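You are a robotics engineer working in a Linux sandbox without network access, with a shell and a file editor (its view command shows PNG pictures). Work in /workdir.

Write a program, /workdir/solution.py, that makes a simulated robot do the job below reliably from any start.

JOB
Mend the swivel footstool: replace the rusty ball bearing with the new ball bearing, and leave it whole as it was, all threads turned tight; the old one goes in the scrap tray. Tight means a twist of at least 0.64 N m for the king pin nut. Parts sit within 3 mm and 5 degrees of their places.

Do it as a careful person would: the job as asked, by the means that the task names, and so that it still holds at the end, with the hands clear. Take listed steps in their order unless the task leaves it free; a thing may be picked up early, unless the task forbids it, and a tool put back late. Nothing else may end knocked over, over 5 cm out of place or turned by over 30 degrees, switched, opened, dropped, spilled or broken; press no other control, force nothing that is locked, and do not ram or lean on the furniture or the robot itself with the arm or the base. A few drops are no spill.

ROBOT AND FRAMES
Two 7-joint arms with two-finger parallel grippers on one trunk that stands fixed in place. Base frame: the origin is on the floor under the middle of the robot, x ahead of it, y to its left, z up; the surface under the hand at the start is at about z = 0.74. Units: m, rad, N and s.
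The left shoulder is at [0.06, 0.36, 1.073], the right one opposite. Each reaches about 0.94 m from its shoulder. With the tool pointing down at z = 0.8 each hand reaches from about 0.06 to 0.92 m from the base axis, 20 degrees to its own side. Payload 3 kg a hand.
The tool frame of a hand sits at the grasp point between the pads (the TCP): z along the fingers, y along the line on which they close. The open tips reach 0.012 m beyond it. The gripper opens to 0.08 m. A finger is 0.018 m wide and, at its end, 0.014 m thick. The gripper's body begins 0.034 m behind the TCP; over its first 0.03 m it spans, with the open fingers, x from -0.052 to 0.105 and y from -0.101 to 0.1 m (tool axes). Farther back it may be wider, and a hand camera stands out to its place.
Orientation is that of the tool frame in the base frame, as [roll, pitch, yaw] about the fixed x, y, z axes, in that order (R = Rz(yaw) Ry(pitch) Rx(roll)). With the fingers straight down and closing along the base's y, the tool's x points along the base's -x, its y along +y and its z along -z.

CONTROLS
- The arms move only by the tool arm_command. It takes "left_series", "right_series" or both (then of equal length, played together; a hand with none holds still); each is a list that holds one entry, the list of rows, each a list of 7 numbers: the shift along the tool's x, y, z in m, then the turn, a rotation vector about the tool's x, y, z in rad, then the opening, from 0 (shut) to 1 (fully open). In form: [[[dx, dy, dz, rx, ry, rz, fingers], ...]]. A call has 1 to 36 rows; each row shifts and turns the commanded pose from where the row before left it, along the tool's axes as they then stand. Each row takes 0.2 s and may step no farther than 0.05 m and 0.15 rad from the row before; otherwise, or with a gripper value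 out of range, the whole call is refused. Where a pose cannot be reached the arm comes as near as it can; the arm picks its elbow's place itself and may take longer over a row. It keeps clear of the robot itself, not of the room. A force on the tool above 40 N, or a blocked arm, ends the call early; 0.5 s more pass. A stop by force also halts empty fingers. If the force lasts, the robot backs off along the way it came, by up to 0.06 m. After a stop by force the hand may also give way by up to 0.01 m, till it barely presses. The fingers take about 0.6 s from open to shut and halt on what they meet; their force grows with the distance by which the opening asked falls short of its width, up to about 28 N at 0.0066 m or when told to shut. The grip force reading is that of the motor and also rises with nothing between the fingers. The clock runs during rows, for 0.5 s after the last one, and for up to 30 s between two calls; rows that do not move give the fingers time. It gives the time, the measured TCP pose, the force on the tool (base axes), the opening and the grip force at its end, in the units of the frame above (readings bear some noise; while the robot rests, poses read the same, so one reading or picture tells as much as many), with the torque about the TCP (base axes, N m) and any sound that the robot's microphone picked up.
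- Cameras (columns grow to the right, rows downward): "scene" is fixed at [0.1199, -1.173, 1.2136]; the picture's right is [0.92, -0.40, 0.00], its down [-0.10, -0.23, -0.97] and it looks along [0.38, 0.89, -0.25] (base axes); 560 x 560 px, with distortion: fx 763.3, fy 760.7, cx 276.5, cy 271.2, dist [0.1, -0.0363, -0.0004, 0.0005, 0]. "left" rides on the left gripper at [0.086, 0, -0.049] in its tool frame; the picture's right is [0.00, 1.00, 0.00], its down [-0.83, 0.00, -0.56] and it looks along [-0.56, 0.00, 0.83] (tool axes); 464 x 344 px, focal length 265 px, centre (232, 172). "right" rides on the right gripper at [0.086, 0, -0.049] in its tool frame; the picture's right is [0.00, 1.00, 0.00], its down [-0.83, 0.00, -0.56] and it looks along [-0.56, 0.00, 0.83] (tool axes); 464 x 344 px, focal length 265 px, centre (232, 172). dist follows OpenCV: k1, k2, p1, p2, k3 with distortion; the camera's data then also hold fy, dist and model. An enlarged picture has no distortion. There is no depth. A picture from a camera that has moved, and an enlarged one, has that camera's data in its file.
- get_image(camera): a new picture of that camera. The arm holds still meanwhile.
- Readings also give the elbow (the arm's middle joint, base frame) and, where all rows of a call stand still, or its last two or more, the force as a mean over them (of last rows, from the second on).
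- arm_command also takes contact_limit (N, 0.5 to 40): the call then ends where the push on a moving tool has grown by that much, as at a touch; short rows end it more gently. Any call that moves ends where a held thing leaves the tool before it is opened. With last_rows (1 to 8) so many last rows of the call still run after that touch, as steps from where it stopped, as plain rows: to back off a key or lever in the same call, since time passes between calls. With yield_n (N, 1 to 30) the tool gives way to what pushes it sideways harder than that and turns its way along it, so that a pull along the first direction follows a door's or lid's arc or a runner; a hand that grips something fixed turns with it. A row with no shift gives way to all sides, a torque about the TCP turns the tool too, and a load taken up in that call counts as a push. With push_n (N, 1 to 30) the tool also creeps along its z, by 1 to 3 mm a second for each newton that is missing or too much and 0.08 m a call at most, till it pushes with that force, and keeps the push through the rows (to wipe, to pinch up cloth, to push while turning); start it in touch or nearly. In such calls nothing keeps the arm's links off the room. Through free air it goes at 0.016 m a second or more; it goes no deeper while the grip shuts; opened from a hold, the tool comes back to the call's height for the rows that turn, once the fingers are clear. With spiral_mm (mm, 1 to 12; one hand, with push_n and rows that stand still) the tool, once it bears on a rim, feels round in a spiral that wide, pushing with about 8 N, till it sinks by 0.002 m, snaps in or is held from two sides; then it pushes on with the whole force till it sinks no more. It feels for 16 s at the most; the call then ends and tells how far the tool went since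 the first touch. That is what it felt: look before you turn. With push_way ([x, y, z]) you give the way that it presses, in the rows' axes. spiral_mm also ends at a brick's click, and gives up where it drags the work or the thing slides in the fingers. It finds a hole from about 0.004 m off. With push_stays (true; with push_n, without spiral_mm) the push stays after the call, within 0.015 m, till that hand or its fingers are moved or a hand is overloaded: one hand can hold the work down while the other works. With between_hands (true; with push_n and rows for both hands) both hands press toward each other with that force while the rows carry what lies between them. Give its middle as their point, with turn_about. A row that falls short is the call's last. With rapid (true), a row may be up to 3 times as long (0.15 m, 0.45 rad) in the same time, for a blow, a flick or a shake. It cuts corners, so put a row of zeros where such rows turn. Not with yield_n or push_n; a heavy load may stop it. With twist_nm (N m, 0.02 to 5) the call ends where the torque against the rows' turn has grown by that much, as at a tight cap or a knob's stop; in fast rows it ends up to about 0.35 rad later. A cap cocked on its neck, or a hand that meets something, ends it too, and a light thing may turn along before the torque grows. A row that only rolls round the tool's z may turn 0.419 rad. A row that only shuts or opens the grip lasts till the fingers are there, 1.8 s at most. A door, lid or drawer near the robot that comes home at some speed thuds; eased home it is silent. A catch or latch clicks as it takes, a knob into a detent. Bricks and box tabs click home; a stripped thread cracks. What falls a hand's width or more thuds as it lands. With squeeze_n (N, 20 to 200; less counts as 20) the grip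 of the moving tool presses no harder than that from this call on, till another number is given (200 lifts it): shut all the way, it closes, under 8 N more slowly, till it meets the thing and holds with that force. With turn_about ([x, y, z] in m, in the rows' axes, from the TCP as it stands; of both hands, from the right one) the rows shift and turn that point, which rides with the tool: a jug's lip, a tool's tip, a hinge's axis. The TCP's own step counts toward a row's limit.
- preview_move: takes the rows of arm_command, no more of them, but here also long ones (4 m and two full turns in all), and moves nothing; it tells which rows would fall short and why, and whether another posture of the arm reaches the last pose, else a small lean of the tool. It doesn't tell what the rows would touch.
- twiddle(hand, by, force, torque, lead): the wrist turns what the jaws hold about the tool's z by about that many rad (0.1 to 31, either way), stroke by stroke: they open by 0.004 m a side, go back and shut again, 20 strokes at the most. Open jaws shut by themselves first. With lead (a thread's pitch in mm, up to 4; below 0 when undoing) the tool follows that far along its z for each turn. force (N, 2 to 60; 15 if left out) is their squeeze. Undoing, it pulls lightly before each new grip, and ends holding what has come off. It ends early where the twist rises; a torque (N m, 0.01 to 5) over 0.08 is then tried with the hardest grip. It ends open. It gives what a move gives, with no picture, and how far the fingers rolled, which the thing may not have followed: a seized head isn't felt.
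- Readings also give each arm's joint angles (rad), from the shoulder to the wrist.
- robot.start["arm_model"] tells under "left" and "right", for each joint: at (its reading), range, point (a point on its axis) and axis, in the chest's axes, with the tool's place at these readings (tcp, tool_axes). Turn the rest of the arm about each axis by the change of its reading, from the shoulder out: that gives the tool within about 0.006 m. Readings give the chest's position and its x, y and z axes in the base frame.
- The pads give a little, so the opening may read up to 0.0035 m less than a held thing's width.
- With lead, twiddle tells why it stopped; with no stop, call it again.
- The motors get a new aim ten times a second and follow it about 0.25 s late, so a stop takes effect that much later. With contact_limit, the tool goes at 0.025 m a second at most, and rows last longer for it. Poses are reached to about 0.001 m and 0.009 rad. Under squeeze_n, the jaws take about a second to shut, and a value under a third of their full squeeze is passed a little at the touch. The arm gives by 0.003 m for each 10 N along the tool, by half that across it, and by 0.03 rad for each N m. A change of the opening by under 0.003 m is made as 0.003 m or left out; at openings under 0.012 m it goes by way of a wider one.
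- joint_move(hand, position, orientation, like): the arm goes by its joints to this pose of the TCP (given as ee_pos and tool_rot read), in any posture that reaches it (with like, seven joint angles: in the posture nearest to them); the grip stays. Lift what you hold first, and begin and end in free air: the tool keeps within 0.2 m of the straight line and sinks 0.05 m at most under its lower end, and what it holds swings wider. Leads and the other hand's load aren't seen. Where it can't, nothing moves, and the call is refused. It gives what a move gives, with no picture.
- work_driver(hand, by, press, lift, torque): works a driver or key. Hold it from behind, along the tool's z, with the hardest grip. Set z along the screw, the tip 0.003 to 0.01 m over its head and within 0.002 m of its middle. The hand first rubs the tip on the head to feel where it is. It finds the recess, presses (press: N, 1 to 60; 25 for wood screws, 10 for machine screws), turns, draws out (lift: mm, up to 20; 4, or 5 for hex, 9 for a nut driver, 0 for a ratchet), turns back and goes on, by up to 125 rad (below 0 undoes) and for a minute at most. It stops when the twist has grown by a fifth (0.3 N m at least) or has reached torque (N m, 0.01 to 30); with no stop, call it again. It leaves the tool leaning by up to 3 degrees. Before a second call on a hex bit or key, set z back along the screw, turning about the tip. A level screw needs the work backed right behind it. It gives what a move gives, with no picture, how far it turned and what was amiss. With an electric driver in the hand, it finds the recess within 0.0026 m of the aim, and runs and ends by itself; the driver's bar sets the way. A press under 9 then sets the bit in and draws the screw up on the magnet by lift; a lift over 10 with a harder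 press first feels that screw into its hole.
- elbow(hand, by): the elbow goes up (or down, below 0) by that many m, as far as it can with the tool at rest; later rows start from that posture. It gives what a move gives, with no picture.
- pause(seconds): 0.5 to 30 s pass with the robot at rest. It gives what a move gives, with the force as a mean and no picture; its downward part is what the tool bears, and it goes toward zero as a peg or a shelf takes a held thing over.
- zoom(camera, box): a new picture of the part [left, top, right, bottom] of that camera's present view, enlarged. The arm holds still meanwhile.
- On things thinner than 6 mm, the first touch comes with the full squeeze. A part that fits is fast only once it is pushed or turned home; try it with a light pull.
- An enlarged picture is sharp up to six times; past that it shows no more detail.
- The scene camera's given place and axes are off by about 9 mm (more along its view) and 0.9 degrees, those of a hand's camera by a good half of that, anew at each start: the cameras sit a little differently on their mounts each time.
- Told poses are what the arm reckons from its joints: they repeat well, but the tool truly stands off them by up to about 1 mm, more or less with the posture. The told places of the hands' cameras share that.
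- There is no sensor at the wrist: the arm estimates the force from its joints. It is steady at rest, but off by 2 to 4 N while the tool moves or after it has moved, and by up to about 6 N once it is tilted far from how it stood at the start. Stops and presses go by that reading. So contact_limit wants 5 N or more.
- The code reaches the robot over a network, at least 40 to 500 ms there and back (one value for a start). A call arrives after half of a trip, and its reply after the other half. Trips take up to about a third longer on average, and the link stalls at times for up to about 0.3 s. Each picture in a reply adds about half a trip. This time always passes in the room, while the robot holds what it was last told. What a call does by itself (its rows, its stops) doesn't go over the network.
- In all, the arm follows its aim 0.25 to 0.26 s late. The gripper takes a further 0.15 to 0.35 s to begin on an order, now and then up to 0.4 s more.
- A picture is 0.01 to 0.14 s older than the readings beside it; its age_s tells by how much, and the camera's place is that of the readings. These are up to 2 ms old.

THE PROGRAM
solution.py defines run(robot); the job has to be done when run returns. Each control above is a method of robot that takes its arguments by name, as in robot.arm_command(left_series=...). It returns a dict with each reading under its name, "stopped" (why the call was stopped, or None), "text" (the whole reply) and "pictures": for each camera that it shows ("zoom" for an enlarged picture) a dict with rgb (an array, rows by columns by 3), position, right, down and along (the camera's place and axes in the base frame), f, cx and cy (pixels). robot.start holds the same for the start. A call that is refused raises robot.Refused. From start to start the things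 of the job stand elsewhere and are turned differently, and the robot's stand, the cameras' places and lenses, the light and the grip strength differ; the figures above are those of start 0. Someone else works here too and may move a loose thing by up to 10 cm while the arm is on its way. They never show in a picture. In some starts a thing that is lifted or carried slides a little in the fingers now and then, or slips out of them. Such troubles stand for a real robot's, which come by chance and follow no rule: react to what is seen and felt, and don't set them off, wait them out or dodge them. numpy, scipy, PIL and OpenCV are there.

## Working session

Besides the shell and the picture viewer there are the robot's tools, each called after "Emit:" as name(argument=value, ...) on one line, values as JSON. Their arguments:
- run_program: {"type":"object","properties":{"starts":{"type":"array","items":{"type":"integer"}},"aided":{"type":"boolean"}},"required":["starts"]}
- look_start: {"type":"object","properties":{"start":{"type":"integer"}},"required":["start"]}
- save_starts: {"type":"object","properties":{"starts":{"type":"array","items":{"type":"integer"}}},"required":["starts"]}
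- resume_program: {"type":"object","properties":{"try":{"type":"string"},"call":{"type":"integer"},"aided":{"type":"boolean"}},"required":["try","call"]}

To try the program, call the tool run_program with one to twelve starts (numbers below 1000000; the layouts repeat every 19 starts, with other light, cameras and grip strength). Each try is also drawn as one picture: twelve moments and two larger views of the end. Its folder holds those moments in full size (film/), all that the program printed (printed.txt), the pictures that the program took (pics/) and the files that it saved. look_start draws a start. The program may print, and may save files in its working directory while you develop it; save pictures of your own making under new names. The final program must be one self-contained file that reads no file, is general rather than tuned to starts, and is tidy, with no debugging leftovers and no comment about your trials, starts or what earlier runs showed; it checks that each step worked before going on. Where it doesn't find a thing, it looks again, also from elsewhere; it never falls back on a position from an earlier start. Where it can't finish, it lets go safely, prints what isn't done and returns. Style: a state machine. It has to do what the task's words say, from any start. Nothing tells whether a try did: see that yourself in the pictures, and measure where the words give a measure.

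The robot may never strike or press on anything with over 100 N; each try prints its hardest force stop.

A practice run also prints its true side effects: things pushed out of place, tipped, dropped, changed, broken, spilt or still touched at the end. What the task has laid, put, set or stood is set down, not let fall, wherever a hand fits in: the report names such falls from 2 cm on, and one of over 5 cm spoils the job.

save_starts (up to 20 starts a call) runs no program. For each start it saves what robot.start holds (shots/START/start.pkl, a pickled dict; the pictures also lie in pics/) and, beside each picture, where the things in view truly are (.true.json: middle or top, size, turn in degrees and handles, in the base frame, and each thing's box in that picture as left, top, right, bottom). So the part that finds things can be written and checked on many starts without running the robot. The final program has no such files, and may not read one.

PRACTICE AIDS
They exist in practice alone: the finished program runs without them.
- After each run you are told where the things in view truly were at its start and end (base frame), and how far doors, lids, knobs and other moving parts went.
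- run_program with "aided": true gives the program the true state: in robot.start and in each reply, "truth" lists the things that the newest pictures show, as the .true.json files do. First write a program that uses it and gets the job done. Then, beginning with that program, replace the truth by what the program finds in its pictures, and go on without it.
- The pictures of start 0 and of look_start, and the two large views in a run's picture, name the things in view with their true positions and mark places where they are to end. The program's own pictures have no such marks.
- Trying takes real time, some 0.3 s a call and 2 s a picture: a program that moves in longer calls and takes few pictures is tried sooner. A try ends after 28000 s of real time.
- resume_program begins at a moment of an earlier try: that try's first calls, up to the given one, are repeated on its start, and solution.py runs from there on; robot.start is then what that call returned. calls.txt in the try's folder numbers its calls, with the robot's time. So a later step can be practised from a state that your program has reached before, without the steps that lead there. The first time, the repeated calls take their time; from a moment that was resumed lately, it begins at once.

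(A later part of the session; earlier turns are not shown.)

```bash
cd /workdir; cat src/p2_vision.py src/p3_arm.py src/p4_table.py
```

```text
# ---------------------------------------------------------------- vision

def camera_pose(picture):
    axes = np.stack([picture["right"], picture["down"], picture["along"]], 1)
    left, _, right = np.linalg.svd(axes)
    matrix = np.eye(4)
    matrix[:3, :3] = left @ right
    matrix[:3, 3] = picture["position"]
    return matrix


class Camera:
    """A hand camera: its told place on the hand and the correction found for it."""

    def __init__(self, picture, hand):
        self.on_hand = inverse(hand) @ camera_pose(picture)
        self.mount = self.expected_mount = np.zeros(6)
        self.mount_spread = np.array([0.004, 0.004] + [0.008] * 4)
        self.calibrated = False
        self.table_tints = []
        self.focal = picture["f"]
        self.centre = np.array([picture["cx"], picture["cy"]])
        self.size = np.array(picture["rgb"].shape[1::-1])

    def place(self):
        """Where it truly sits on the hand."""
        return self.on_hand @ from_twist(self.mount)

    def zoom_box(self, hand, points):
        """The part of the view that shows these points, or None for all of it."""
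        local = transform(inverse(hand @ self.place()), points)
        pixels = self.centre + self.focal * local[:, :2] / np.maximum(local[:, 2:], 0.01)
        low, high = np.clip([pixels.min(0), pixels.max(0)], 0, self.size)
        share = max(((high - low) / self.size).max(), 1 / 6)
        if share > 0.85:
            return None
        extent = np.ceil(self.size * share)
        corner = np.clip(np.round((low + high - extent) / 2), 0, self.size - extent)
        return [int(value) for value in (*corner, *(corner + extent))]


class View:
    """One picture of a hand camera."""

    def __init__(self, picture, camera, hand, opening):
        self.image = np.asarray(picture["rgb"], np.float32)
        self.camera, self.hand, self.told = camera, hand, hand @ camera.on_hand
        self.focal = picture["f"]
        self.centre = np.array([picture["cx"], picture["cy"]])
        self.open_sight = np.ones(self.image.shape[:2], np.uint8)
        self.open_sight[[0, -1]] = self.open_sight[:, [0, -1]] = 0
        for side in (-1, 1):
            for section in FINGER_SECTIONS:
                corners = [(x, side * (opening / 2 + y), z) for y, z in section for x in (-0.011, 0.011)]
                pixels = self.project(transform(self.hand, corners))
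                cv2.fillConvexPoly(self.open_sight, cv2.convexHull(pixels.astype(np.int32)), 0)

    def pose(self, mount=None):
        return self.told @ from_twist(self.camera.mount if mount is None else mount)

    def project(self, points, mount=None):
        local = transform(inverse(self.pose(mount)), points)
        return self.centre + self.focal * local[..., :2] / np.maximum(local[..., 2:], 1e-3)

    def at_height(self, point, height):
        """Where the line of sight through the point is at this height."""
        eye = self.pose()[:3, 3]
        return eye + (point - eye) * (height - eye[2]) / (point[2] - eye[2])

    def pixel_size(self, point):
        return np.linalg.norm(point - self.pose()[:3, 3], axis=-1) / self.focal

    def faces(self, outline, place):
        """How squarely the camera looks at a thing's top face: 1 from straight above it, 0 edge on."""
        ray = self.pose()[:3, 3] - transform(place, outline.points.mean(0))
        return ray @ place[:3, 2] / np.linalg.norm(ray)

    def in_sight(self, pixels):
        height, width = self.open_sight.shape
        column = np.clip(pixels[..., 0], 0, width - 1).astype(int)
        row = np.clip(pixels[..., 1], 0, height - 1).astype(int)
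        return self.open_sight[row, column] > 0

    def sample(self, pixels, image=None):
        """The colours at an array of pixels of any shape."""
        flat = np.clip(pixels.reshape(len(pixels), -1, 2) - 0.5, -5, 5000).astype(np.float32)
        colours = cv2.remap(self.image if image is None else image, flat[..., 0], flat[..., 1],
                            cv2.INTER_LINEAR, borderMode=cv2.BORDER_REPLICATE)
        return colours.reshape(*pixels.shape[:-1], 3)

    def smoothed(self, point, cell):
        return cv2.GaussianBlur(self.image, (0, 0), max(0.5, 0.45 * cell / self.pixel_size(point)))

    def facing(self, outline, place):
        """The points and tangents of an outline that are not hidden by its own walls."""
        eye = transform(inverse(place), self.pose()[:3, 3])
        rays = eye - outline.points
        shown = (rays * outline.walls).sum(1) >= 0.1 * np.linalg.norm(rays, axis=1) * outline.walls.any(1)
        return outline.points[shown], outline.tangents[shown]


def edge_field(image):
    """Edge direction (as a doubled angle) weighted by a strength that saturates at 1."""
    image = cv2.GaussianBlur(image, (0, 0), 0.7)
    gx = cv2.Sobel(image, cv2.CV_32F, 1, 0, scale=1 / 8)
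    gy = cv2.Sobel(image, cv2.CV_32F, 0, 1, scale=1 / 8)
    xx, yy, xy = (cv2.transform(term, np.full((1, 3), 1 / 3)) for term in (gx * gx, gy * gy, gx * gy))
    strength = np.sqrt(xx + yy) + 1e-3
    return np.dstack([xx - yy, 2 * xy]) / (strength * (strength + 4.0))[..., None]


def match(view, outline, guesses, reach, cell):
    """Slides the outline sideways round each guess; gives (score, pose), best first."""
    eye, middle = view.pose()[:3, 3], transform(guesses[0], outline.points.mean(0))
    depth, steps = eye[2] - middle[2], int(reach / cell)
    drawings = []
    for guess in guesses:
        points, tangents = view.facing(outline, guess)
        rays = transform(guess, [points, points + 1e-4 * tangents]) - eye
        if rays[..., 2].max() < -0.012:
            here, ahead = rays[..., :2] * depth / -rays[..., 2:]
            doubled = 2 * np.arctan2(*(ahead - here).T[::-1])
            drawings.append((np.round(here / cell).astype(int), doubled, guess, -rays[..., 2].mean() / depth))
    if not drawings:
        return []
    every = np.vstack([drawing[0] for drawing in drawings])
    low, high = every.min(0) - steps - 2, every.max(0) + steps + 3
    x, y = np.meshgrid(*(eye[axis] + np.arange(low[axis], high[axis]) * cell for axis in (0, 1)))
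    pixels = view.project(np.dstack([x, y, np.full_like(x, middle[2])]))
    field = edge_field(view.sample(pixels, view.smoothed(middle, cell))) * view.in_sight(pixels)[..., None]
    found = []
    for cells, doubled, guess, scale in drawings:
        corner, (width, height) = cells.min(0), np.ptp(cells, axis=0) + 1
        template = np.zeros((height, width, 2), np.float32)
        np.add.at(template, tuple((cells - corner).T[::-1]), -np.stack([np.cos(doubled), np.sin(doubled)], 1))
        left, top = corner - steps - low
        window = field[top:top + height + 2 * steps, left:left + width + 2 * steps]
        scores = cv2.matchTemplate(window, template, cv2.TM_CCORR) / len(cells)
        for _ in range(1 if steps < 30 else 2):
            _, score, _, peak = cv2.minMaxLoc(scores)
            slid = guess.copy()
            slid[:2, 3] += np.subtract(peak, steps) * cell * scale
            found.append((score, slid))
            cv2.circle(scores, peak, 8, -1.0, -1)
    return sorted(found, key=lambda item: -item[0])


Edges = namedtuple("Edges", "view points pixels normals noise quality")


def find_edges(view, outline, place, reach):
    """The edge nearest to each point of the outline, sought across it as far as reach."""
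    points, tangents = view.facing(outline, place)
    pixels = view.project(transform(place, points))
    seen = view.in_sight(pixels)
    points, tangents, pixels = points[seen], tangents[seen], pixels[seen]
    if len(points) < 8:
        return Edges(view, points, pixels, pixels, np.ones(len(points)), 0.0)
    along = view.project(transform(place, points + 1e-4 * tangents)) - pixels
    along /= np.linalg.norm(along, axis=1, keepdims=True)
    normals = along[:, ::-1] * [1, -1]
    size = view.pixel_size(transform(place, points))
    reach = max(2.0, reach / np.median(size))
    offsets = np.arange(-reach - 3, reach + 3.01, 0.5)
    strip = view.sample(pixels[:, None, None] + offsets[:, None, None] * normals[:, None, None]
                        + np.array([-2.0, 0.0, 2.0])[:, None] * along[:, None, None])
    slope = np.linalg.norm(gaussian_filter1d(strip.mean(2), 1.6, axis=1, order=1), axis=2) * 2 / math.sqrt(3)
    peaks = (slope >= np.roll(slope, 1, 1)) & (slope >= np.roll(slope, -1, 1)) & (np.abs(offsets) <= reach)
    worth = peaks * slope / (slope + 10.0) * np.exp(-0.5 * (offsets / (0.7 * reach)) ** 2)
    index, best = np.arange(len(points)), np.clip(worth.argmax(1), 1, len(offsets) - 2)
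    before, peak, after = (slope[index, best + step] for step in (-1, 0, 1))
    shift = offsets[best] + 0.25 * (before - after) / np.minimum(before - 2 * peak + after, -1e-6)
    sideways = np.linalg.norm(strip[index, best, 2] - strip[index, best, 0], axis=1) / 4 / math.sqrt(3)
    good = peaks[index, best] & (peak > 1.5) & (sideways < 0.5 * peak)
    close = np.abs(shift) < np.maximum(0.8, outline.slack / size)
    quality = (good * close * np.minimum(peak / 4, 1)).sum() / max(len(points), 0.5 * len(seen))
    return Edges(view, points[good], (pixels + shift[:, None] * normals)[good], normals[good],
                 np.hypot(0.3, 0.3 * outline.slack / size[good]), quality)


def solve(edge_sets, place, expected, spread, softness=1.0, camera=None):
    """The pose that lays the outline on its edges; with a camera, also that camera's mount."""
    state = to_twist(inverse(expected) @ place)
    prior, spread = np.zeros(6), np.asarray(spread, float)
    if camera:
        state, prior = np.r_[state, camera.mount], np.r_[prior, camera.expected_mount]
        spread = np.r_[spread, camera.mount_spread]

    def misfit(values):
        trial, mount = expected @ from_twist(values[:6]), values[6:] if camera else None
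        return np.concatenate([
            ((e.view.project(transform(trial, e.points), mount) - e.pixels) * e.normals).sum(1) / e.noise
            for e in edge_sets])

    for _ in range(4):
        errors = misfit(state)
        slopes = np.stack([(misfit(state + step) - errors) / 1e-6 for step in np.eye(len(state)) * 1e-6], 1)
        weighted = slopes.T * 0.25 / (1 + (errors / (1.5 * softness)) ** 2)
        state = state - np.linalg.solve(weighted @ slopes + np.diag(spread ** -2.0),
                                        weighted @ errors + (state - prior) * spread ** -2.0)
    if camera:
        camera.mount = state[6:]
    return expected @ from_twist(state[:6])


Sighting = namedtuple("Sighting", "place quality edges")


def refine(view, outline, place, cell, spread):
    """Fits the outline closely, from a pose that is right to about a cell.

    Seen edge on, an outline would fit any straight edge; such a fit counts for nothing.
    """
    expected = place
    for reach, softness in ((2.5, 4.0), (1.5, 2.0), (1.0, 1.0), (0.6, 1.0)):
        place = solve([find_edges(view, outline, place, reach * cell)], place, expected, spread, softness)
    edges = find_edges(view, outline, place, 0.6 * cell)
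    return Sighting(place, edges.quality if view.faces(outline, place) > 0.3 else 0.0, edges)


def locate(view, outline, guesses, reach, cell, spread, tries=4):
    """The best close fit of the outline round the guesses."""
    fits = [refine(view, outline, place, cell, spread)
            for _, place in match(view, outline, guesses, reach, cell)[:tries]]
    return max(fits, key=lambda fit: fit.quality, default=Sighting(guesses[0], 0.0, None))


# ---------------------------------------------------------------- arms

class Setback(Exception):
    """A step went wrong in a way that a fresh attempt may mend."""


class Lost(Setback):
    """The thing in hand has slipped out of the fingers."""


class Arm:
    """One arm with its gripper and camera."""

    TOOL_AXES = np.array([-1.0, 1.0, -1.0])
    WRIST_BEHIND, WRIST_ASIDE = 0.207, 0.088
    FULL_OPENING = 0.08

    def __init__(self, robot, side, team):
        start = robot.start
        model = start["arm_model"][side]
        self.robot, self.side, self.team = robot, side, team
        self.shoulder = start["chest position"] + np.array(model["point"][1]) @ np.array(start["chest axes"])
        self.roll_sense = np.sign(model["axis"][6][2])
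        self.roll_range = np.sort(np.array(model["range"][6]) * self.roll_sense)
        self.read(robot.pause(seconds=0.5))
        self.aim = self.pose
        self.opening = self.FULL_OPENING
        self.camera = Camera(robot.get_image(camera=side)["pictures"][side], self.pose)
        self.load = self.held = None
        self.makeshift = False
        self.midline = 0.0
        team.append(self)

    def read(self, reply):
        side = self.side
        self.pose = pose(*reply[f"{side}_ee_pos"])
        self.pose[:3, :3] = Rotation.from_euler("xyz", reply[f"{side}_tool_rot"]).as_matrix() * self.TOOL_AXES
        self.force = np.array(reply[f"{side}_contact_force"])
        self.torque = np.array(reply[f"{side}_ft_torque"])
        self.width = reply[f"{side}_gripper_width"]
        self.squeeze = reply[f"{side}_grip_force"]
        self.last_joint = reply[f"{side}_joint angles"][6] * self.roll_sense
        self.elbow = np.array(reply[f"{side}_elbow"])
        self.hindered = any("out of reach" in name for name in reply)

    def take_reply(self, reply):
        """Takes in the readings of both arms; a stop sets every aim to the measured pose."""
        DBG.reply = reply  #dbg
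        for arm in self.team:
            arm.read(reply)
            if reply["stopped"]:
                arm.aim = arm.pose
        if reply["stopped"] and "as much as was asked" not in reply["stopped"]: log(self.side, "STOP", reply["stopped"][:150], fmt(self.pose), self.force)  #dbg
        if "sound" in reply["text"].lower() or "hear" in reply["text"].lower(): log("SOUND", [l for l in reply["text"].splitlines() if "sound" in l.lower() or "hear" in l.lower()])  #dbg
        if abs(self.elbow_aside()) > 0.17: log("ELBOW", self.side, "%.3f" % self.elbow_aside(), fmt(self.pose), reply[self.side + "_joint angles"])  #dbg
        if self.load and self.width < self.load.width - 0.008:
            lost, self.load = self.load, None
            lost.lose(self.pose)
            lost.on_stool = False
            self.aim = self.pose
            raise Lost(f"the {lost.name} slipped out of the fingers")
        return reply["stopped"]

    def roll(self, hand, near=None):
        """The wrist's last joint at this pose, as the hand's turn away from the arm's direction."""
        near = self.roll_range.mean() if near is None else near
        return near + wrap(yaw_of(hand) - bearing_to(self.shoulder, hand[:3, 3]) - near)

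    def stretch(self, hand):
        """How far the wrist is from the shoulder at this pose."""
        axis = hand[:3, 2]
        span = hand[:3, 3] + self.WRIST_BEHIND * axis - self.shoulder
        along = span @ axis
        return math.hypot(along, np.linalg.norm(span - along * axis) - self.WRIST_ASIDE)

    def reaches(self, hand, stretch=0.70, margin=0.12):
        low, high = self.roll_range
        return 0.27 < self.stretch(hand) < stretch and low + margin < self.roll(hand) < high - margin

    def elbow_aside(self):
        """How far the elbow stands to the left of the upright plane through shoulder and wrist."""
        wrist = transform(self.pose, (0, 0, self.WRIST_BEHIND))
        return (self.elbow - self.shoulder) @ pose(yaw=bearing_to(self.shoulder, wrist))[:3, 1]

    def raise_elbow(self):
        """Brings the elbow back on top if it has swung out, where it could meet the room."""
        if abs(self.elbow_aside()) > 0.12:
            self.take_reply(self.robot.elbow(hand=self.side, by=0.3))
            self.aim = self.pose

    def gripping(self, place, grip):
        """The pose at which the fingers, whose middle lies a little off the TCP, close evenly."""
        return place @ grip @ pose(y=-self.midline)

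    def short_of(self, hand):
        """How far the hand has yet to go along its axis to this pose."""
        return (self.pose - hand)[:3, 3] @ hand[:3, 2]

    def route(self, goal, step):
        """Poses on a straight way to the goal, turning the way that the wrist allows."""
        first = self.roll(self.aim, self.last_joint)
        last = self.roll(goal, first) if abs(self.roll(goal, first) - first) < 0.2 else self.roll(goal)
        ends = []
        for hand, roll in ((self.aim, first), (goal, last)):
            yaw = bearing_to(self.shoulder, hand[:3, 3]) + roll
            ends.append(np.r_[hand[:3, 3], yaw, to_twist(pose(yaw=-yaw) @ hand)[3:]])
        change = ends[1] - ends[0]
        turn = abs(change[3]) + np.linalg.norm(change[4:])
        count = max(1, math.ceil(max(np.linalg.norm(change[:3]) / step, turn / 0.14)))
        stops = (ends[0] + change * k / count for k in range(1, count + 1))
        return [pose(*stop[:4]) @ from_twist(np.r_[0, 0, 0, stop[4:]]) for stop in stops]

    def play(self, poses, **options):
        """Runs through the poses; gives the reason if the robot stopped on the way."""
        poses = [*poses, poses[-1]]
        for first in range(0, len(poses), 36):
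            rows = []
            for hand in poses[first:first + 36]:
                twist = to_twist(inverse(self.aim) @ hand) * np.tile(self.TOOL_AXES, 2)
                rows.append([*twist.tolist(), self.opening / self.FULL_OPENING])
                self.aim = hand
            stopped = self.take_reply(self.robot.arm_command(**{f"{self.side}_series": [rows]}, **options))
            if "out of reach" in DBG.reply["text"]: log("REACH", self.side, fmt(self.aim), fmt(self.pose), [v for k, v in DBG.reply.items() if "out of reach" in k])  #dbg
            if stopped or "push_n" in options:
                self.aim = self.pose
                return stopped
            miss = to_twist(inverse(self.aim) @ self.pose)
            give = np.linalg.norm(self.force) / 1200
            if np.linalg.norm(miss[:3]) > 0.015 + give or np.linalg.norm(miss[3:]) > 0.1:
                log("SHORT", self.side, fmt(self.aim), fmt(self.pose), DBG.reply[self.side + "_joint angles"])  #dbg
                self.aim = self.pose
                raise Setback(f"the {self.side} arm fell short of its way")
        return None

    def go(self, goal, step=None):
        """Moves through free air."""
        stopped = self.play(self.route(goal, step or (0.03 if self.load else 0.045)))
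        if stopped:
            raise Setback(f"the {self.side} arm was stopped: {stopped}")

    def settle(self, goal, within=0.0004):
        self.go(goal)
        self.trim(goal, within)

    def trim(self, goal, within):
        """Works off the error that the arm is left with at its goal."""
        for _ in range(5):
            miss = to_twist(inverse(self.pose) @ goal)
            if np.linalg.norm(miss[:3]) < within and np.linalg.norm(miss[3:]) < 0.01:
                break
            self.go(self.aim @ from_twist(0.8 * miss))

    def feel(self, shift, limit=6.0, step=0.002):
        """Shifts the hand slowly; tells whether it touched something on the way."""
        return bool(self.play(self.route(pose(*shift) @ self.aim, step), contact_limit=limit))

    def feel_to(self, height, limit=6.0, step=0.002):
        return self.feel((0, 0, height - self.pose[2, 3]), limit, step)

    def set_fingers(self, opening):
        self.opening = float(np.clip(opening, 0.0, self.FULL_OPENING))
        self.play([self.aim] * 2)

    def look(self, points=None):
        """A picture of the hand camera, enlarged on the given points where that helps."""
        return self.look_into(None if points is None else self.camera.zoom_box(self.pose, points))

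    def look_into(self, box):
        reply = self.robot.zoom(camera=self.side, box=box) if box else self.robot.get_image(camera=self.side)
        DBG.picture(reply, self)  #dbg
        return View(reply["pictures"]["zoom" if box else self.side], self.camera, self.pose, self.width)


# ---------------------------------------------------------------- the table

TABLE = 0.74


def tint(colours):
    """Colour without brightness: log red and log blue over green."""
    logs = np.log(np.asarray(colours, np.float32) + 8.0)
    return logs[..., ::2] - logs[..., 1:2]


class TableMap:
    """Where the table has been seen to be bare, and where only low things lie on it."""

    CELL = 0.005

    def __init__(self):
        x, y = np.meshgrid(np.arange(0.1, 1.2, self.CELL), np.arange(-0.7, 0.9, self.CELL), indexing="ij")
        self.points = np.dstack([x, y, np.full_like(x, TABLE)])
        self.bare, self.low = np.zeros((2, *x.shape), bool)

    def add(self, view):
        """Marks the large even patch that has the colour most common in this view."""
        pixels = view.project(self.points)
        seen = view.in_sight(pixels)
        colours = cv2.medianBlur(view.sample(pixels, cv2.medianBlur(view.image, 5)), 3)
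        tints = tint(colours)
        counts, reds, blues = np.histogram2d(*tints[seen].T, bins=40, range=[[-1, 1], [-1, 1]])
        counts = cv2.GaussianBlur(counts, (0, 0), 1.0) * (blues[None, :-1] > reds[:-1, None] + 0.08)
        red, blue = np.unravel_index(counts.argmax(), counts.shape)
        alike = np.linalg.norm(tints - [reds[red] + 0.025, blues[blue] + 0.025], axis=2) < 0.19
        logs = np.log(colours + 8.0)
        contrast = cv2.morphologyEx(logs, cv2.MORPH_GRADIENT, np.ones((3, 3))).max(2)
        _, patches = cv2.connectedComponents((seen & alike & (contrast < 0.12)).astype(np.uint8), connectivity=4)
        sizes = np.bincount(patches[patches > 0], minlength=2)
        patch = (patches == sizes.argmax()) & (patches > 0)
        if patch.any():
            view.camera.table_tints.append(np.median(tints[patch], axis=0))
        self.bare |= cv2.morphologyEx(patch.astype(np.uint8), cv2.MORPH_CLOSE, np.ones((5, 5))) > 0

    def streaks(self, view):
        """The thin things that this view shows on open table, each as the points that it covers."""
        image = view.image.astype(np.uint8)
        ground = cv2.medianBlur(image, 41)
        pixels = view.project(self.points)
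        contrast = view.sample(pixels, cv2.dilate(cv2.absdiff(image, ground), np.ones((5, 5)))).max(2)
        count, patches = cv2.connectedComponents((view.in_sight(pixels) & (contrast > 30)).astype(np.uint8))
        off_colour = tint(view.sample(pixels, ground)) - np.median(view.camera.table_tints, axis=0)
        open_table = (self.bare | self.low) & (np.linalg.norm(off_colour, axis=2) < 0.15)
        masks = (patches == patch for patch in range(1, count))
        return [self.points[mask] for mask in masks if open_table[mask].mean() > 0.9]

    def within(self, centre, radius):
        return np.linalg.norm(self.points[..., :2] - centre[:2], axis=2) < radius

    def under(self, thing, margin=0.0):
        return np.any([self.within(transform(thing.place, (x, 0, 0)), radius + margin)
                       for x, radius in thing.footprint], axis=0)

    def clearance(self, free):
        """A function that gives the distance from points to the nearest cell that is not free."""
        distances = cv2.distanceTransform(free.astype(np.uint8), cv2.DIST_L2, 5) * self.CELL

        def at(points):
            cells = np.round((np.asarray(points)[..., :2] - self.points[0, 0, :2]) / self.CELL).astype(int)
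            cells = np.clip(cells, 0, np.array(free.shape) - 1)
            return distances[cells[..., 0], cells[..., 1]]
        return at

    def room(self):
        return self.clearance(self.bare | self.low)
```

```bash
cd /workdir; sed -n 1,330p src/p5_bench.py
```

```text
# ---------------------------------------------------------------- finding and handling

PIN_TOP = 0.884
TIPS = 0.012
TIP_GAP = 0.0016
HAND_RADIUS = 0.115
HAND_OUTLINE = [(x, side * y, 0) for side in (-1, 1)
                for x, y in ((0.052, 0.03), (0.032, 0.1), (-0.032, 0.1), (-0.105, 0.03))]
LEDGES = (TABLE, TABLE + 0.035, TABLE + 0.125)
SURE = 0.55

# How far a pose may stray from the expected one: along x, y, z, and about them.
UPRIGHT = [0.01, 0.01, 0.0001, 0.001, 0.001, 0.1]
LYING = [0.01, 0.01, 0.0015, 0.01, 0.01, 0.1]
ROUGHLY = [0.01, 0.01, 0.008, 0.02, 0.02, 0.1]
ASKEW = [0.015, 0.015, 0.015, 0.15, 0.15, 0.15]
IN_HAND = [0.005, 0.001, 0.003, 0.01, 0.1, 0.03]
PIVOTED = [0.005, 0.001, 0.0001, 0.01, 0.1, 0.03]


class Stuck(Exception):
    """The job cannot go on."""


def tip_height(hand, opening):
    """The height of the fingertips' lowest corner."""
    corners = list(product((-0.009, 0.009), (-opening / 2 - 0.014, opening / 2 + 0.014), [-TIPS]))
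    return transform(hand, corners)[:, 2].min()


def hand_room(hand, width, opening, points):
    """The least gap to the table or these points, for a hand that comes in along its axis and shuts to this width."""
    x, y, z = transform(inverse(hand), points).T
    parts = ((-0.01, 0.01, width / 2 or -1, opening / 2 + 0.016, -TIPS),
             (-0.011, 0.011, -1, opening / 2 + 0.035, 0.015),
             (-0.033, 0.033, -1, 0.1, 0.034), (-0.105, 0.052, -1, 0.035, 0.034))
    gaps = [np.max([back - x, x - front, inner - abs(y), abs(y) - outer, bottom - z], axis=0).min()
            for back, front, inner, outer, bottom in parts]
    return min(*gaps, transform(hand @ pose(z=0.034), HAND_OUTLINE)[:, 2].min() - TABLE - 0.004)


class Bench:
    """The two arms, the things on the table, and the ways to find and move them."""

    def __init__(self, robot):
        self.robot = robot
        self.arms = []
        self.left, self.right = Arm(robot, "left", self.arms), Arm(robot, "right", self.arms)
        self.table = TableMap()
        self.stool = None
        self.lookouts = [(arm, pose(x, y, 1.08, 0, radians(pitch))) for arm, x, y, pitch in (
            (self.left, 0.48, 0.36, 34), (self.left, 0.68, 0.28, 26),
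            (self.right, 0.48, -0.16, 34), (self.right, 0.68, -0.14, 26))]

        leaning = [(tilt, 0) for tilt in (15, 30, 45, 60, 80)]
        self.seat = Thing("seat", SEAT, 0.046, 0.002, 2 * pi, [(0, 0.12)], seated=0.025, detail=SLOTS,
                          grips=[pose(z=-0.008, yaw=yaw) for yaw in (0, pi)], width=0.030, standoff=0.11,
                          tumbles=product((12, 25, 38, 52), range(0, 180, 20)))
        self.nut = Thing("nut", NUT, 0.0082, 0.0004, pi / 3, [(0, 0.04)], seated=0.0,
                         grips=[pose(z=0.005, yaw=pi / 6)], width=0.017, standoff=0.045, tumbles=[(30, 0), (90, 0)])
        self.cross = Thing("cross", CROSS, 0.008, 0.0012, pi / 2, [(0, 0.095)], seated=-0.009, standoff=0.1,
                           grips=[pose(z=0.005, yaw=(k + 0.5) * pi / 2) for k in range(4)], width=0.052,
                           tumbles=product((12, 25, 40, 55), (0, 30, 60)))
        self.ring = Thing("ring", RING, 0.009, 0.0007, 0, [(0, 0.057)], seated=-0.017,
                          grips=[pose(z=0.0042)], width=0.056, tumbles=leaning)
        self.rusty, self.new = (Thing(name, BEARING, 0.009, 0.0007, 0, [(0, 0.054)], seated=-0.027,
                                      grips=[pose(z=0.0042)], width=0.050, tumbles=leaning)
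                                for name in ("rusty bearing", "new bearing"))
        self.spanner = Spanner()
        self.tray = Thing("tray", TRAY, 0.025, 0.0015, pi, [(0, 0.085)])
        self.pin = Thing("king pin", PIN, 0.0, 0.0003, 0, [(0, 0.12)], seated=0.0)
        self.base = Thing("base", FEET, 0.03, 0.002, pi / 2, [(0, 0.14)])
        self.things = [self.seat, self.nut, self.cross, self.ring, self.rusty, self.new, self.spanner, self.tray,
                       self.pin]

    # ---- getting about

    def other(self, arm):
        return self.right if arm is self.left else self.left

    def holder(self, thing):
        return next((arm for arm in self.arms if arm.load is thing), None)

    def safe_height(self, arm):
        """The height at which the hand and its load pass over everything on the table."""
        tops = [thing.points()[:, 2].max() for thing in self.things if thing.place is not None]
        return max([PIN_TOP, *tops]) + (0.08 if arm.load is self.seat else 0.051)

    def travel(self, arm, goal):
        """Goes up, across above everything on the table, and down to the goal."""
        height = self.safe_height(arm)
        if distance(arm.aim, goal) > 0.03 or angle_between(arm.aim, goal) > 0.3:
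            if arm.aim[2, 3] < height - 0.005:
                arm.go(raised(arm.aim, height - arm.aim[2, 3]))
            arm.raise_elbow()
            arm.go(raised(goal, max(0.0, height - goal[2, 3])))
            arm.aim = arm.pose
        if np.linalg.norm(to_twist(inverse(arm.aim) @ goal)) > 0.005 or (not arm.load and
                                                                         abs(arm.width - arm.opening) > 0.004):
            self.approach(arm, goal)
            arm.aim = arm.pose

    def approach(self, arm, goal):
        """Goes straight to the goal; low down beside the stool, it goes slowly and stops at a touch."""
        if self.stool is None or goal[2, 3] > PIN_TOP - 0.02 or not 0.02 < distance(goal, self.stool) < 0.21:
            arm.go(goal)
        elif arm.play(arm.route(goal, 0.005), contact_limit=12.0):
            raise Setback(f"the {arm.side} hand met something on its way down")

    def park(self, arm):
        rest = pose(0.36, math.copysign(0.45, arm.shoulder[1]), 1.06)
        if distance(arm.aim, rest) > 0.02:
            self.travel(arm, rest)

    def use(self, arm, goal):
        """Brings an arm to the goal, with the other one out of its way."""
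        self.park(self.other(arm))
        self.travel(arm, goal)

    def over(self, arm, point, height, roll=0.0):
        """The hand's pose straight over a point, with its wrist rolled this far from the middle."""
        return pose(*point[:2], point[2] + height, bearing_to(arm.shoulder, point) + roll)

    # ---- room on the table

    def lying(self, but=None):
        return [thing for thing in self.things if thing.place is not None and not thing.on_stool and thing is not but]

    def is_askew(self, thing):
        """Tells whether a loose thing leans, or lies on top of another."""
        return not thing.on_stool and (tilt_of(thing.place) > 0.01
                                       or thing.place[2, 3] > TABLE + thing.height + 0.001)

    def obstacles(self, but):
        """Points on the stool's base and on all the other things whose places are known."""
        others = [thing for thing in self.things if thing.place is not None and thing is not but]
        return np.vstack([transform(pose(*self.stool[:3, 3], yaw_of(self.base.place)), BASE_BODY),
                          *(transform(thing.place, SEAT_BODY) for thing in others if thing is self.seat),
                          *(thing.points() for thing in others)])

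    def headroom(self, but=None):
        """The distance from points to whatever may stand tall enough to meet a lowered hand."""
        low = self.table.bare | self.table.low
        low &= ~self.table.within(self.stool[:3, 3], 0.115 if self.seat.on_stool else 0.09)
        if self.seat in self.lying(but):
            low &= ~self.table.under(self.seat)
        return self.table.clearance(low)

    def rate_hands(self, arm, hands, thing, width, opening):
        """A cost for each pose of the hand at the thing: low where it has room, endless where it cannot go."""
        headroom, obstacles = self.headroom(thing), self.obstacles(thing)
        costs = np.full(len(hands), np.inf)
        for index, hand in enumerate(hands):
            above = hand @ pose(z=thing.standoff)
            way_in = [hand] + [raised(above, rise) for rise in np.arange(0.0, max(0.01, 0.99 - above[2, 3]), 0.03)]
            if tilt_of(hand) > radians(56) or not arm.reaches(hand) or not arm.reaches(way_in[-1], 0.712):
                continue
            cost = 0.1 * abs(arm.roll(hand)) + 3 * tilt_of(hand)
            cost += sum(angle_between(hand, failed) < radians(25) for failed in thing.failed_grips)
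            if not thing.on_stool:
                room = min(hand_room(stop, width, opening, obstacles) for stop in [raised(hand, 0.03), *way_in])
                if room < -0.001 or tip_height(hand, opening) < TABLE - 0.003:
                    continue
                cost += 150 * max(0.0, 0.008 - room)
            if hand[2, 3] < TABLE + 0.08:
                cost += 40 * max(0.0, 0.04 - headroom(transform(hand, HAND_OUTLINE)).min())
            costs[index] = cost
        return costs

    def free_spot(self, thing, holder, taker):
        """A bare place on the table where one arm can lay the thing and another, or it, can take it up.

        A place with ample room and easy reach is preferred to one that merely serves.
        """
        free = self.table.bare & ~self.table.within(self.stool[:3, 3], 0.15)
        for other in self.lying(thing):
            free &= ~self.table.under(other)
        space, headroom = self.table.clearance(free), self.headroom(thing)
        aside = (-0.25, 0.3) if thing is self.seat else (-0.12, 0.18)
        wish = self.stool[:2, 3] + aside if holder is taker is self.left else np.array([0.46, 0.0])
        points = self.table.points[::3, ::3].reshape(-1, 3)
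        points = points[space(points) > 0.04]
        points = points[np.argsort(np.linalg.norm(points[:, :2] - wish, axis=1))]

        def serves(arm, hand, stretch):
            return arm.reaches(hand, stretch, 0.4) and headroom(transform(hand, HAND_OUTLINE)).min() > 0.02

        for room, gap, stretch in ((0.09, 0.01, 0.68), (0.06, 0.0, 0.695)):
            for point, roll in product(points[headroom(points) > room], sorted(np.arange(-pi, pi, pi / 6), key=abs)):
                laid = self.over(holder, point, 0.0, roll) @ holder.held
                place = pose(*laid[:2, 3], TABLE + thing.height, yaw_of(laid))
                if (all(space(transform(place, (x, 0, 0))) > radius + gap for x, radius in thing.footprint)
                        and serves(holder, place @ inverse(holder.held), stretch)
                        and any(serves(taker, turned @ grip, stretch)
                                for turned in thing.alike(place) for grip in thing.grips)):
                    return place
        raise Stuck(f"there is no free place for the {thing.name}")

    # ---- looking

    def sight(self, arm, thing, guess, reach=0.01, span=0.08, spread=LYING, shape=None, heights=(0.0,), least=SURE):
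        """Looks for the thing close to a guess, from where the hand is now."""
        view = arm.look(surroundings(shape or thing.shape, guess, reach))
        cell = max(thing.cell, view.pixel_size(guess[:3, 3]))
        guesses = [guess @ pose(z=height, yaw=turn) for turn in thing.turns(cell, span) for height in heights]
        found = locate(view, shape or thing.shape, guesses, reach, cell, spread)
        if shape is None and found.quality > 0.4:
            found = self.right_way_round(thing, found, cell, spread)
        log("sight", arm.side, thing.name, fmt(found.place), "q%.2f" % found.quality, "off", np.round(1000 * (found.place - guess)[:3, 3], 1), DBG.true(thing.name))  #dbg
        return found if found.quality >= least and self.has_its_colour(thing, found) else None

    def right_way_round(self, thing, found, cell, spread):
        """The seat's two ends look nearly alike, and so do the spanner's two faces: takes the better fit."""
        if thing is self.seat:
            shape, guess = thing.shape, found.place @ pose(yaw=pi)
        elif thing is self.spanner:
            shape, guess = carried(thing.shape, MIRROR), found.place
        else:
            return found
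        other = locate(found.edges.view, shape, [guess @ pose(yaw=turn) for turn in (-0.02, 0, 0.02)],
                       0.008, cell, spread)
        log("other way", thing.name, "%.2f against %.2f" % (other.quality, found.quality))  #dbg
        if other.quality < found.quality + 0.04:
            return found
        if thing is self.spanner:
            thing.turn_over()
        return other

    def has_its_colour(self, thing, found):
        """Tells the round parts apart: the old bearing is brown, the new one golden, the ring grey."""
        if thing not in (self.ring, self.rusty, self.new):
            return True
        view = found.edges.view
        face = tint(view.sample(view.project(transform(found.place, arc(22.5e-3, 24)[0]))))
        red, blue = np.median(face, axis=0) - np.median(view.camera.table_tints, axis=0)
        brown = red > max(0.25, -0.8 * blue)
        log("tint", thing.name, "%.2f %.2f" % (red, blue))  #dbg
        return brown if thing is self.rusty else not brown and (blue < -0.12 if thing is self.new else blue > -0.4)

    def note(self, thing, place):
        """Notes a thing's pose; if it lies flat on the table as far as a camera can tell, it is taken to do so."""
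        if thing.on_stool or tilt_of(place) < radians(3):
            place = level(place)
            if abs(place[2, 3] - TABLE - thing.height) < 0.003:
                place[2, 3] = TABLE + thing.height
        thing.place = place

    def confirm(self, arm, thing):
        """Makes sure that the thing is still where it was, and notes its exact place."""
        found = self.sight(arm, thing, thing.place, 0.015, spread=ASKEW if self.is_askew(thing) else LYING)
        if not found:
            thing.lose(thing.place)
            raise Setback(f"the {thing.name} is not where it was")
        turn = 0.0 if thing.period else yaw_of(inverse(found.place) @ thing.place)
        self.note(thing, found.place @ pose(yaw=turn))

    def tiles(self, arm, thing):
        """Nine overlapping parts of the camera's view, each as a picture and a point in its middle."""
        camera, whole = arm.camera, arm.look() if thing.cell > 0.0005 else None
        for corner in product(range(3), repeat=2):
            corner = np.array(corner) * camera.size // 4
            view = whole or arm.look_into([*corner.tolist(), *(corner + camera.size // 2).tolist()])
            yield view, transform(view.pose(), [*((corner + camera.size / 4 - camera.centre) / camera.focal), 1])

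    def candidates(self, tiles, thing, rests, spread):
        """The best fits of the thing in the tiles, in any of these poses, best first and one for each place."""
        cell, centre = 2.5 * thing.cell, thing.shape.points.mean(0)
        apart = 0.3 * np.ptp(thing.shape.points[:, 0])
        matches = []
        for view, middle in tiles:
            guesses = [pose(*view.at_height(middle, rest[2, 3])[:2]) @ rest @ pose(*-centre[:2]) for rest in rests]
            guesses = [guess for guess in guesses if view.faces(thing.shape, guess) > 0.35]
            if guesses:
                reach = 0.3 * (view.pose()[2, 3] - rests[0][2, 3])
                matches += [(*found, view) for found in match(view, thing.shape, guesses, 0.9 * reach, cell)]
        fits, spots = [], np.zeros((0, 3))
        for score, guess, view in sorted(matches, key=lambda found: -found[0]):
            spot = view.at_height(transform(guess, centre), TABLE)
            if score < 0.3 or len(fits) == 40:
                break
            if (np.linalg.norm(spots - spot, axis=1) < apart).sum() < 5 and not self.is_taken(view, spot, thing):
                fit = refine(view, thing.shape, guess, cell, spread)
                fits.append(refine(view, thing.shape, fit.place, max(thing.cell, view.pixel_size(spot)), spread))
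                spots = np.vstack([spots, spot])
        order = sorted(range(len(fits)), key=lambda index: -fits[index].quality)
        return [fits[index] for rank, index in enumerate(order)
                if not (np.linalg.norm(spots[order[:rank]] - spots[index], axis=1) < apart).any()]

    def is_taken(self, view, spot, thing):
        """Tells whether a round part is looked for where the stool's cup or another round part is seen."""
        if thing.period or thing.on_stool:
            return False
        known = [other.place[:3, 3] for other in (self.ring, self.rusty, self.new) if other.place is not None]
        if self.stool is not None:
            known.append(self.stool[:3, 3] - [0, 0, 0.036])
        return any(np.linalg.norm(view.at_height(point, TABLE) - spot) < 0.01 for point in known)

    def scan(self, arm, thing, fallen=False):
        """Searches the camera's whole view for the thing; after a fall it may lean, or lie on top of another."""
        tiles, cell = list(self.tiles(arm, thing)), 2.5 * thing.cell
        flat = thing.flat_rests(cell)
        ground = PIN_TOP + thing.seated - thing.height if thing.on_stool else TABLE
        rounds = [([raised(rest, ground) for rest in flat], ROUGHLY, 0.75 if fallen else SURE)]
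        if fallen:
            rounds.append(([raised(rest, ledge) for ledge in LEDGES for rest in flat + thing.tipped_rests(cell)
                            if ledge == TABLE or tilt_of(rest) < radians(20)], ASKEW, 0.62))
        for rests, spread, least in rounds:
            for fit in self.candidates(tiles, thing, rests, spread)[:3]:
                log("candidate", thing.name, fmt(fit.place), "q%.2f" % fit.quality)  #dbg
                found = fit.quality > 0.35 and self.sight(arm, thing, fit.place, 0.006, 0.03, spread, least=least)
                if found and (spread is ROUGHLY or self.can_rest(thing, found.place)):
                    self.note(thing, found.place if fallen else pose(*found.place[:2, 3], ground + thing.height,
                                                                     yaw_of(found.place)))
                    self.table.low |= self.table.under(thing, 0.09 if thing.on_stool else 0.01)
                    return True
        return fallen and thing is self.spanner and self.scan_edgewise(tiles[0][0])

    def can_rest(self, thing, place):
        """Tells whether a pose lies over open table, and not below it."""
        points = transform(place, thing.shape.points)
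        return points[:, 2].min() > TABLE - 0.008 and self.table.room()(points.mean(0)) > 0.02

    def scan_edgewise(self, view):
        """Looks for the spanner standing on edge, when it shows as a mere streak of its length."""
        for points in self.table.streaks(view):
            corners = cv2.boxPoints(cv2.minAreaRect(points[:, :2].astype(np.float32)))
            across, along = sorted(corners[[0, 2]] - corners[1], key=np.linalg.norm)
            if 0.2 < np.linalg.norm(along) < 0.25 and np.linalg.norm(across) < 0.055:
                middle = view.at_height(points.mean(0), TABLE + 0.018)
                self.spanner.place = self.spanner.on_edge(middle, bearing_to((0, 0), along))
```

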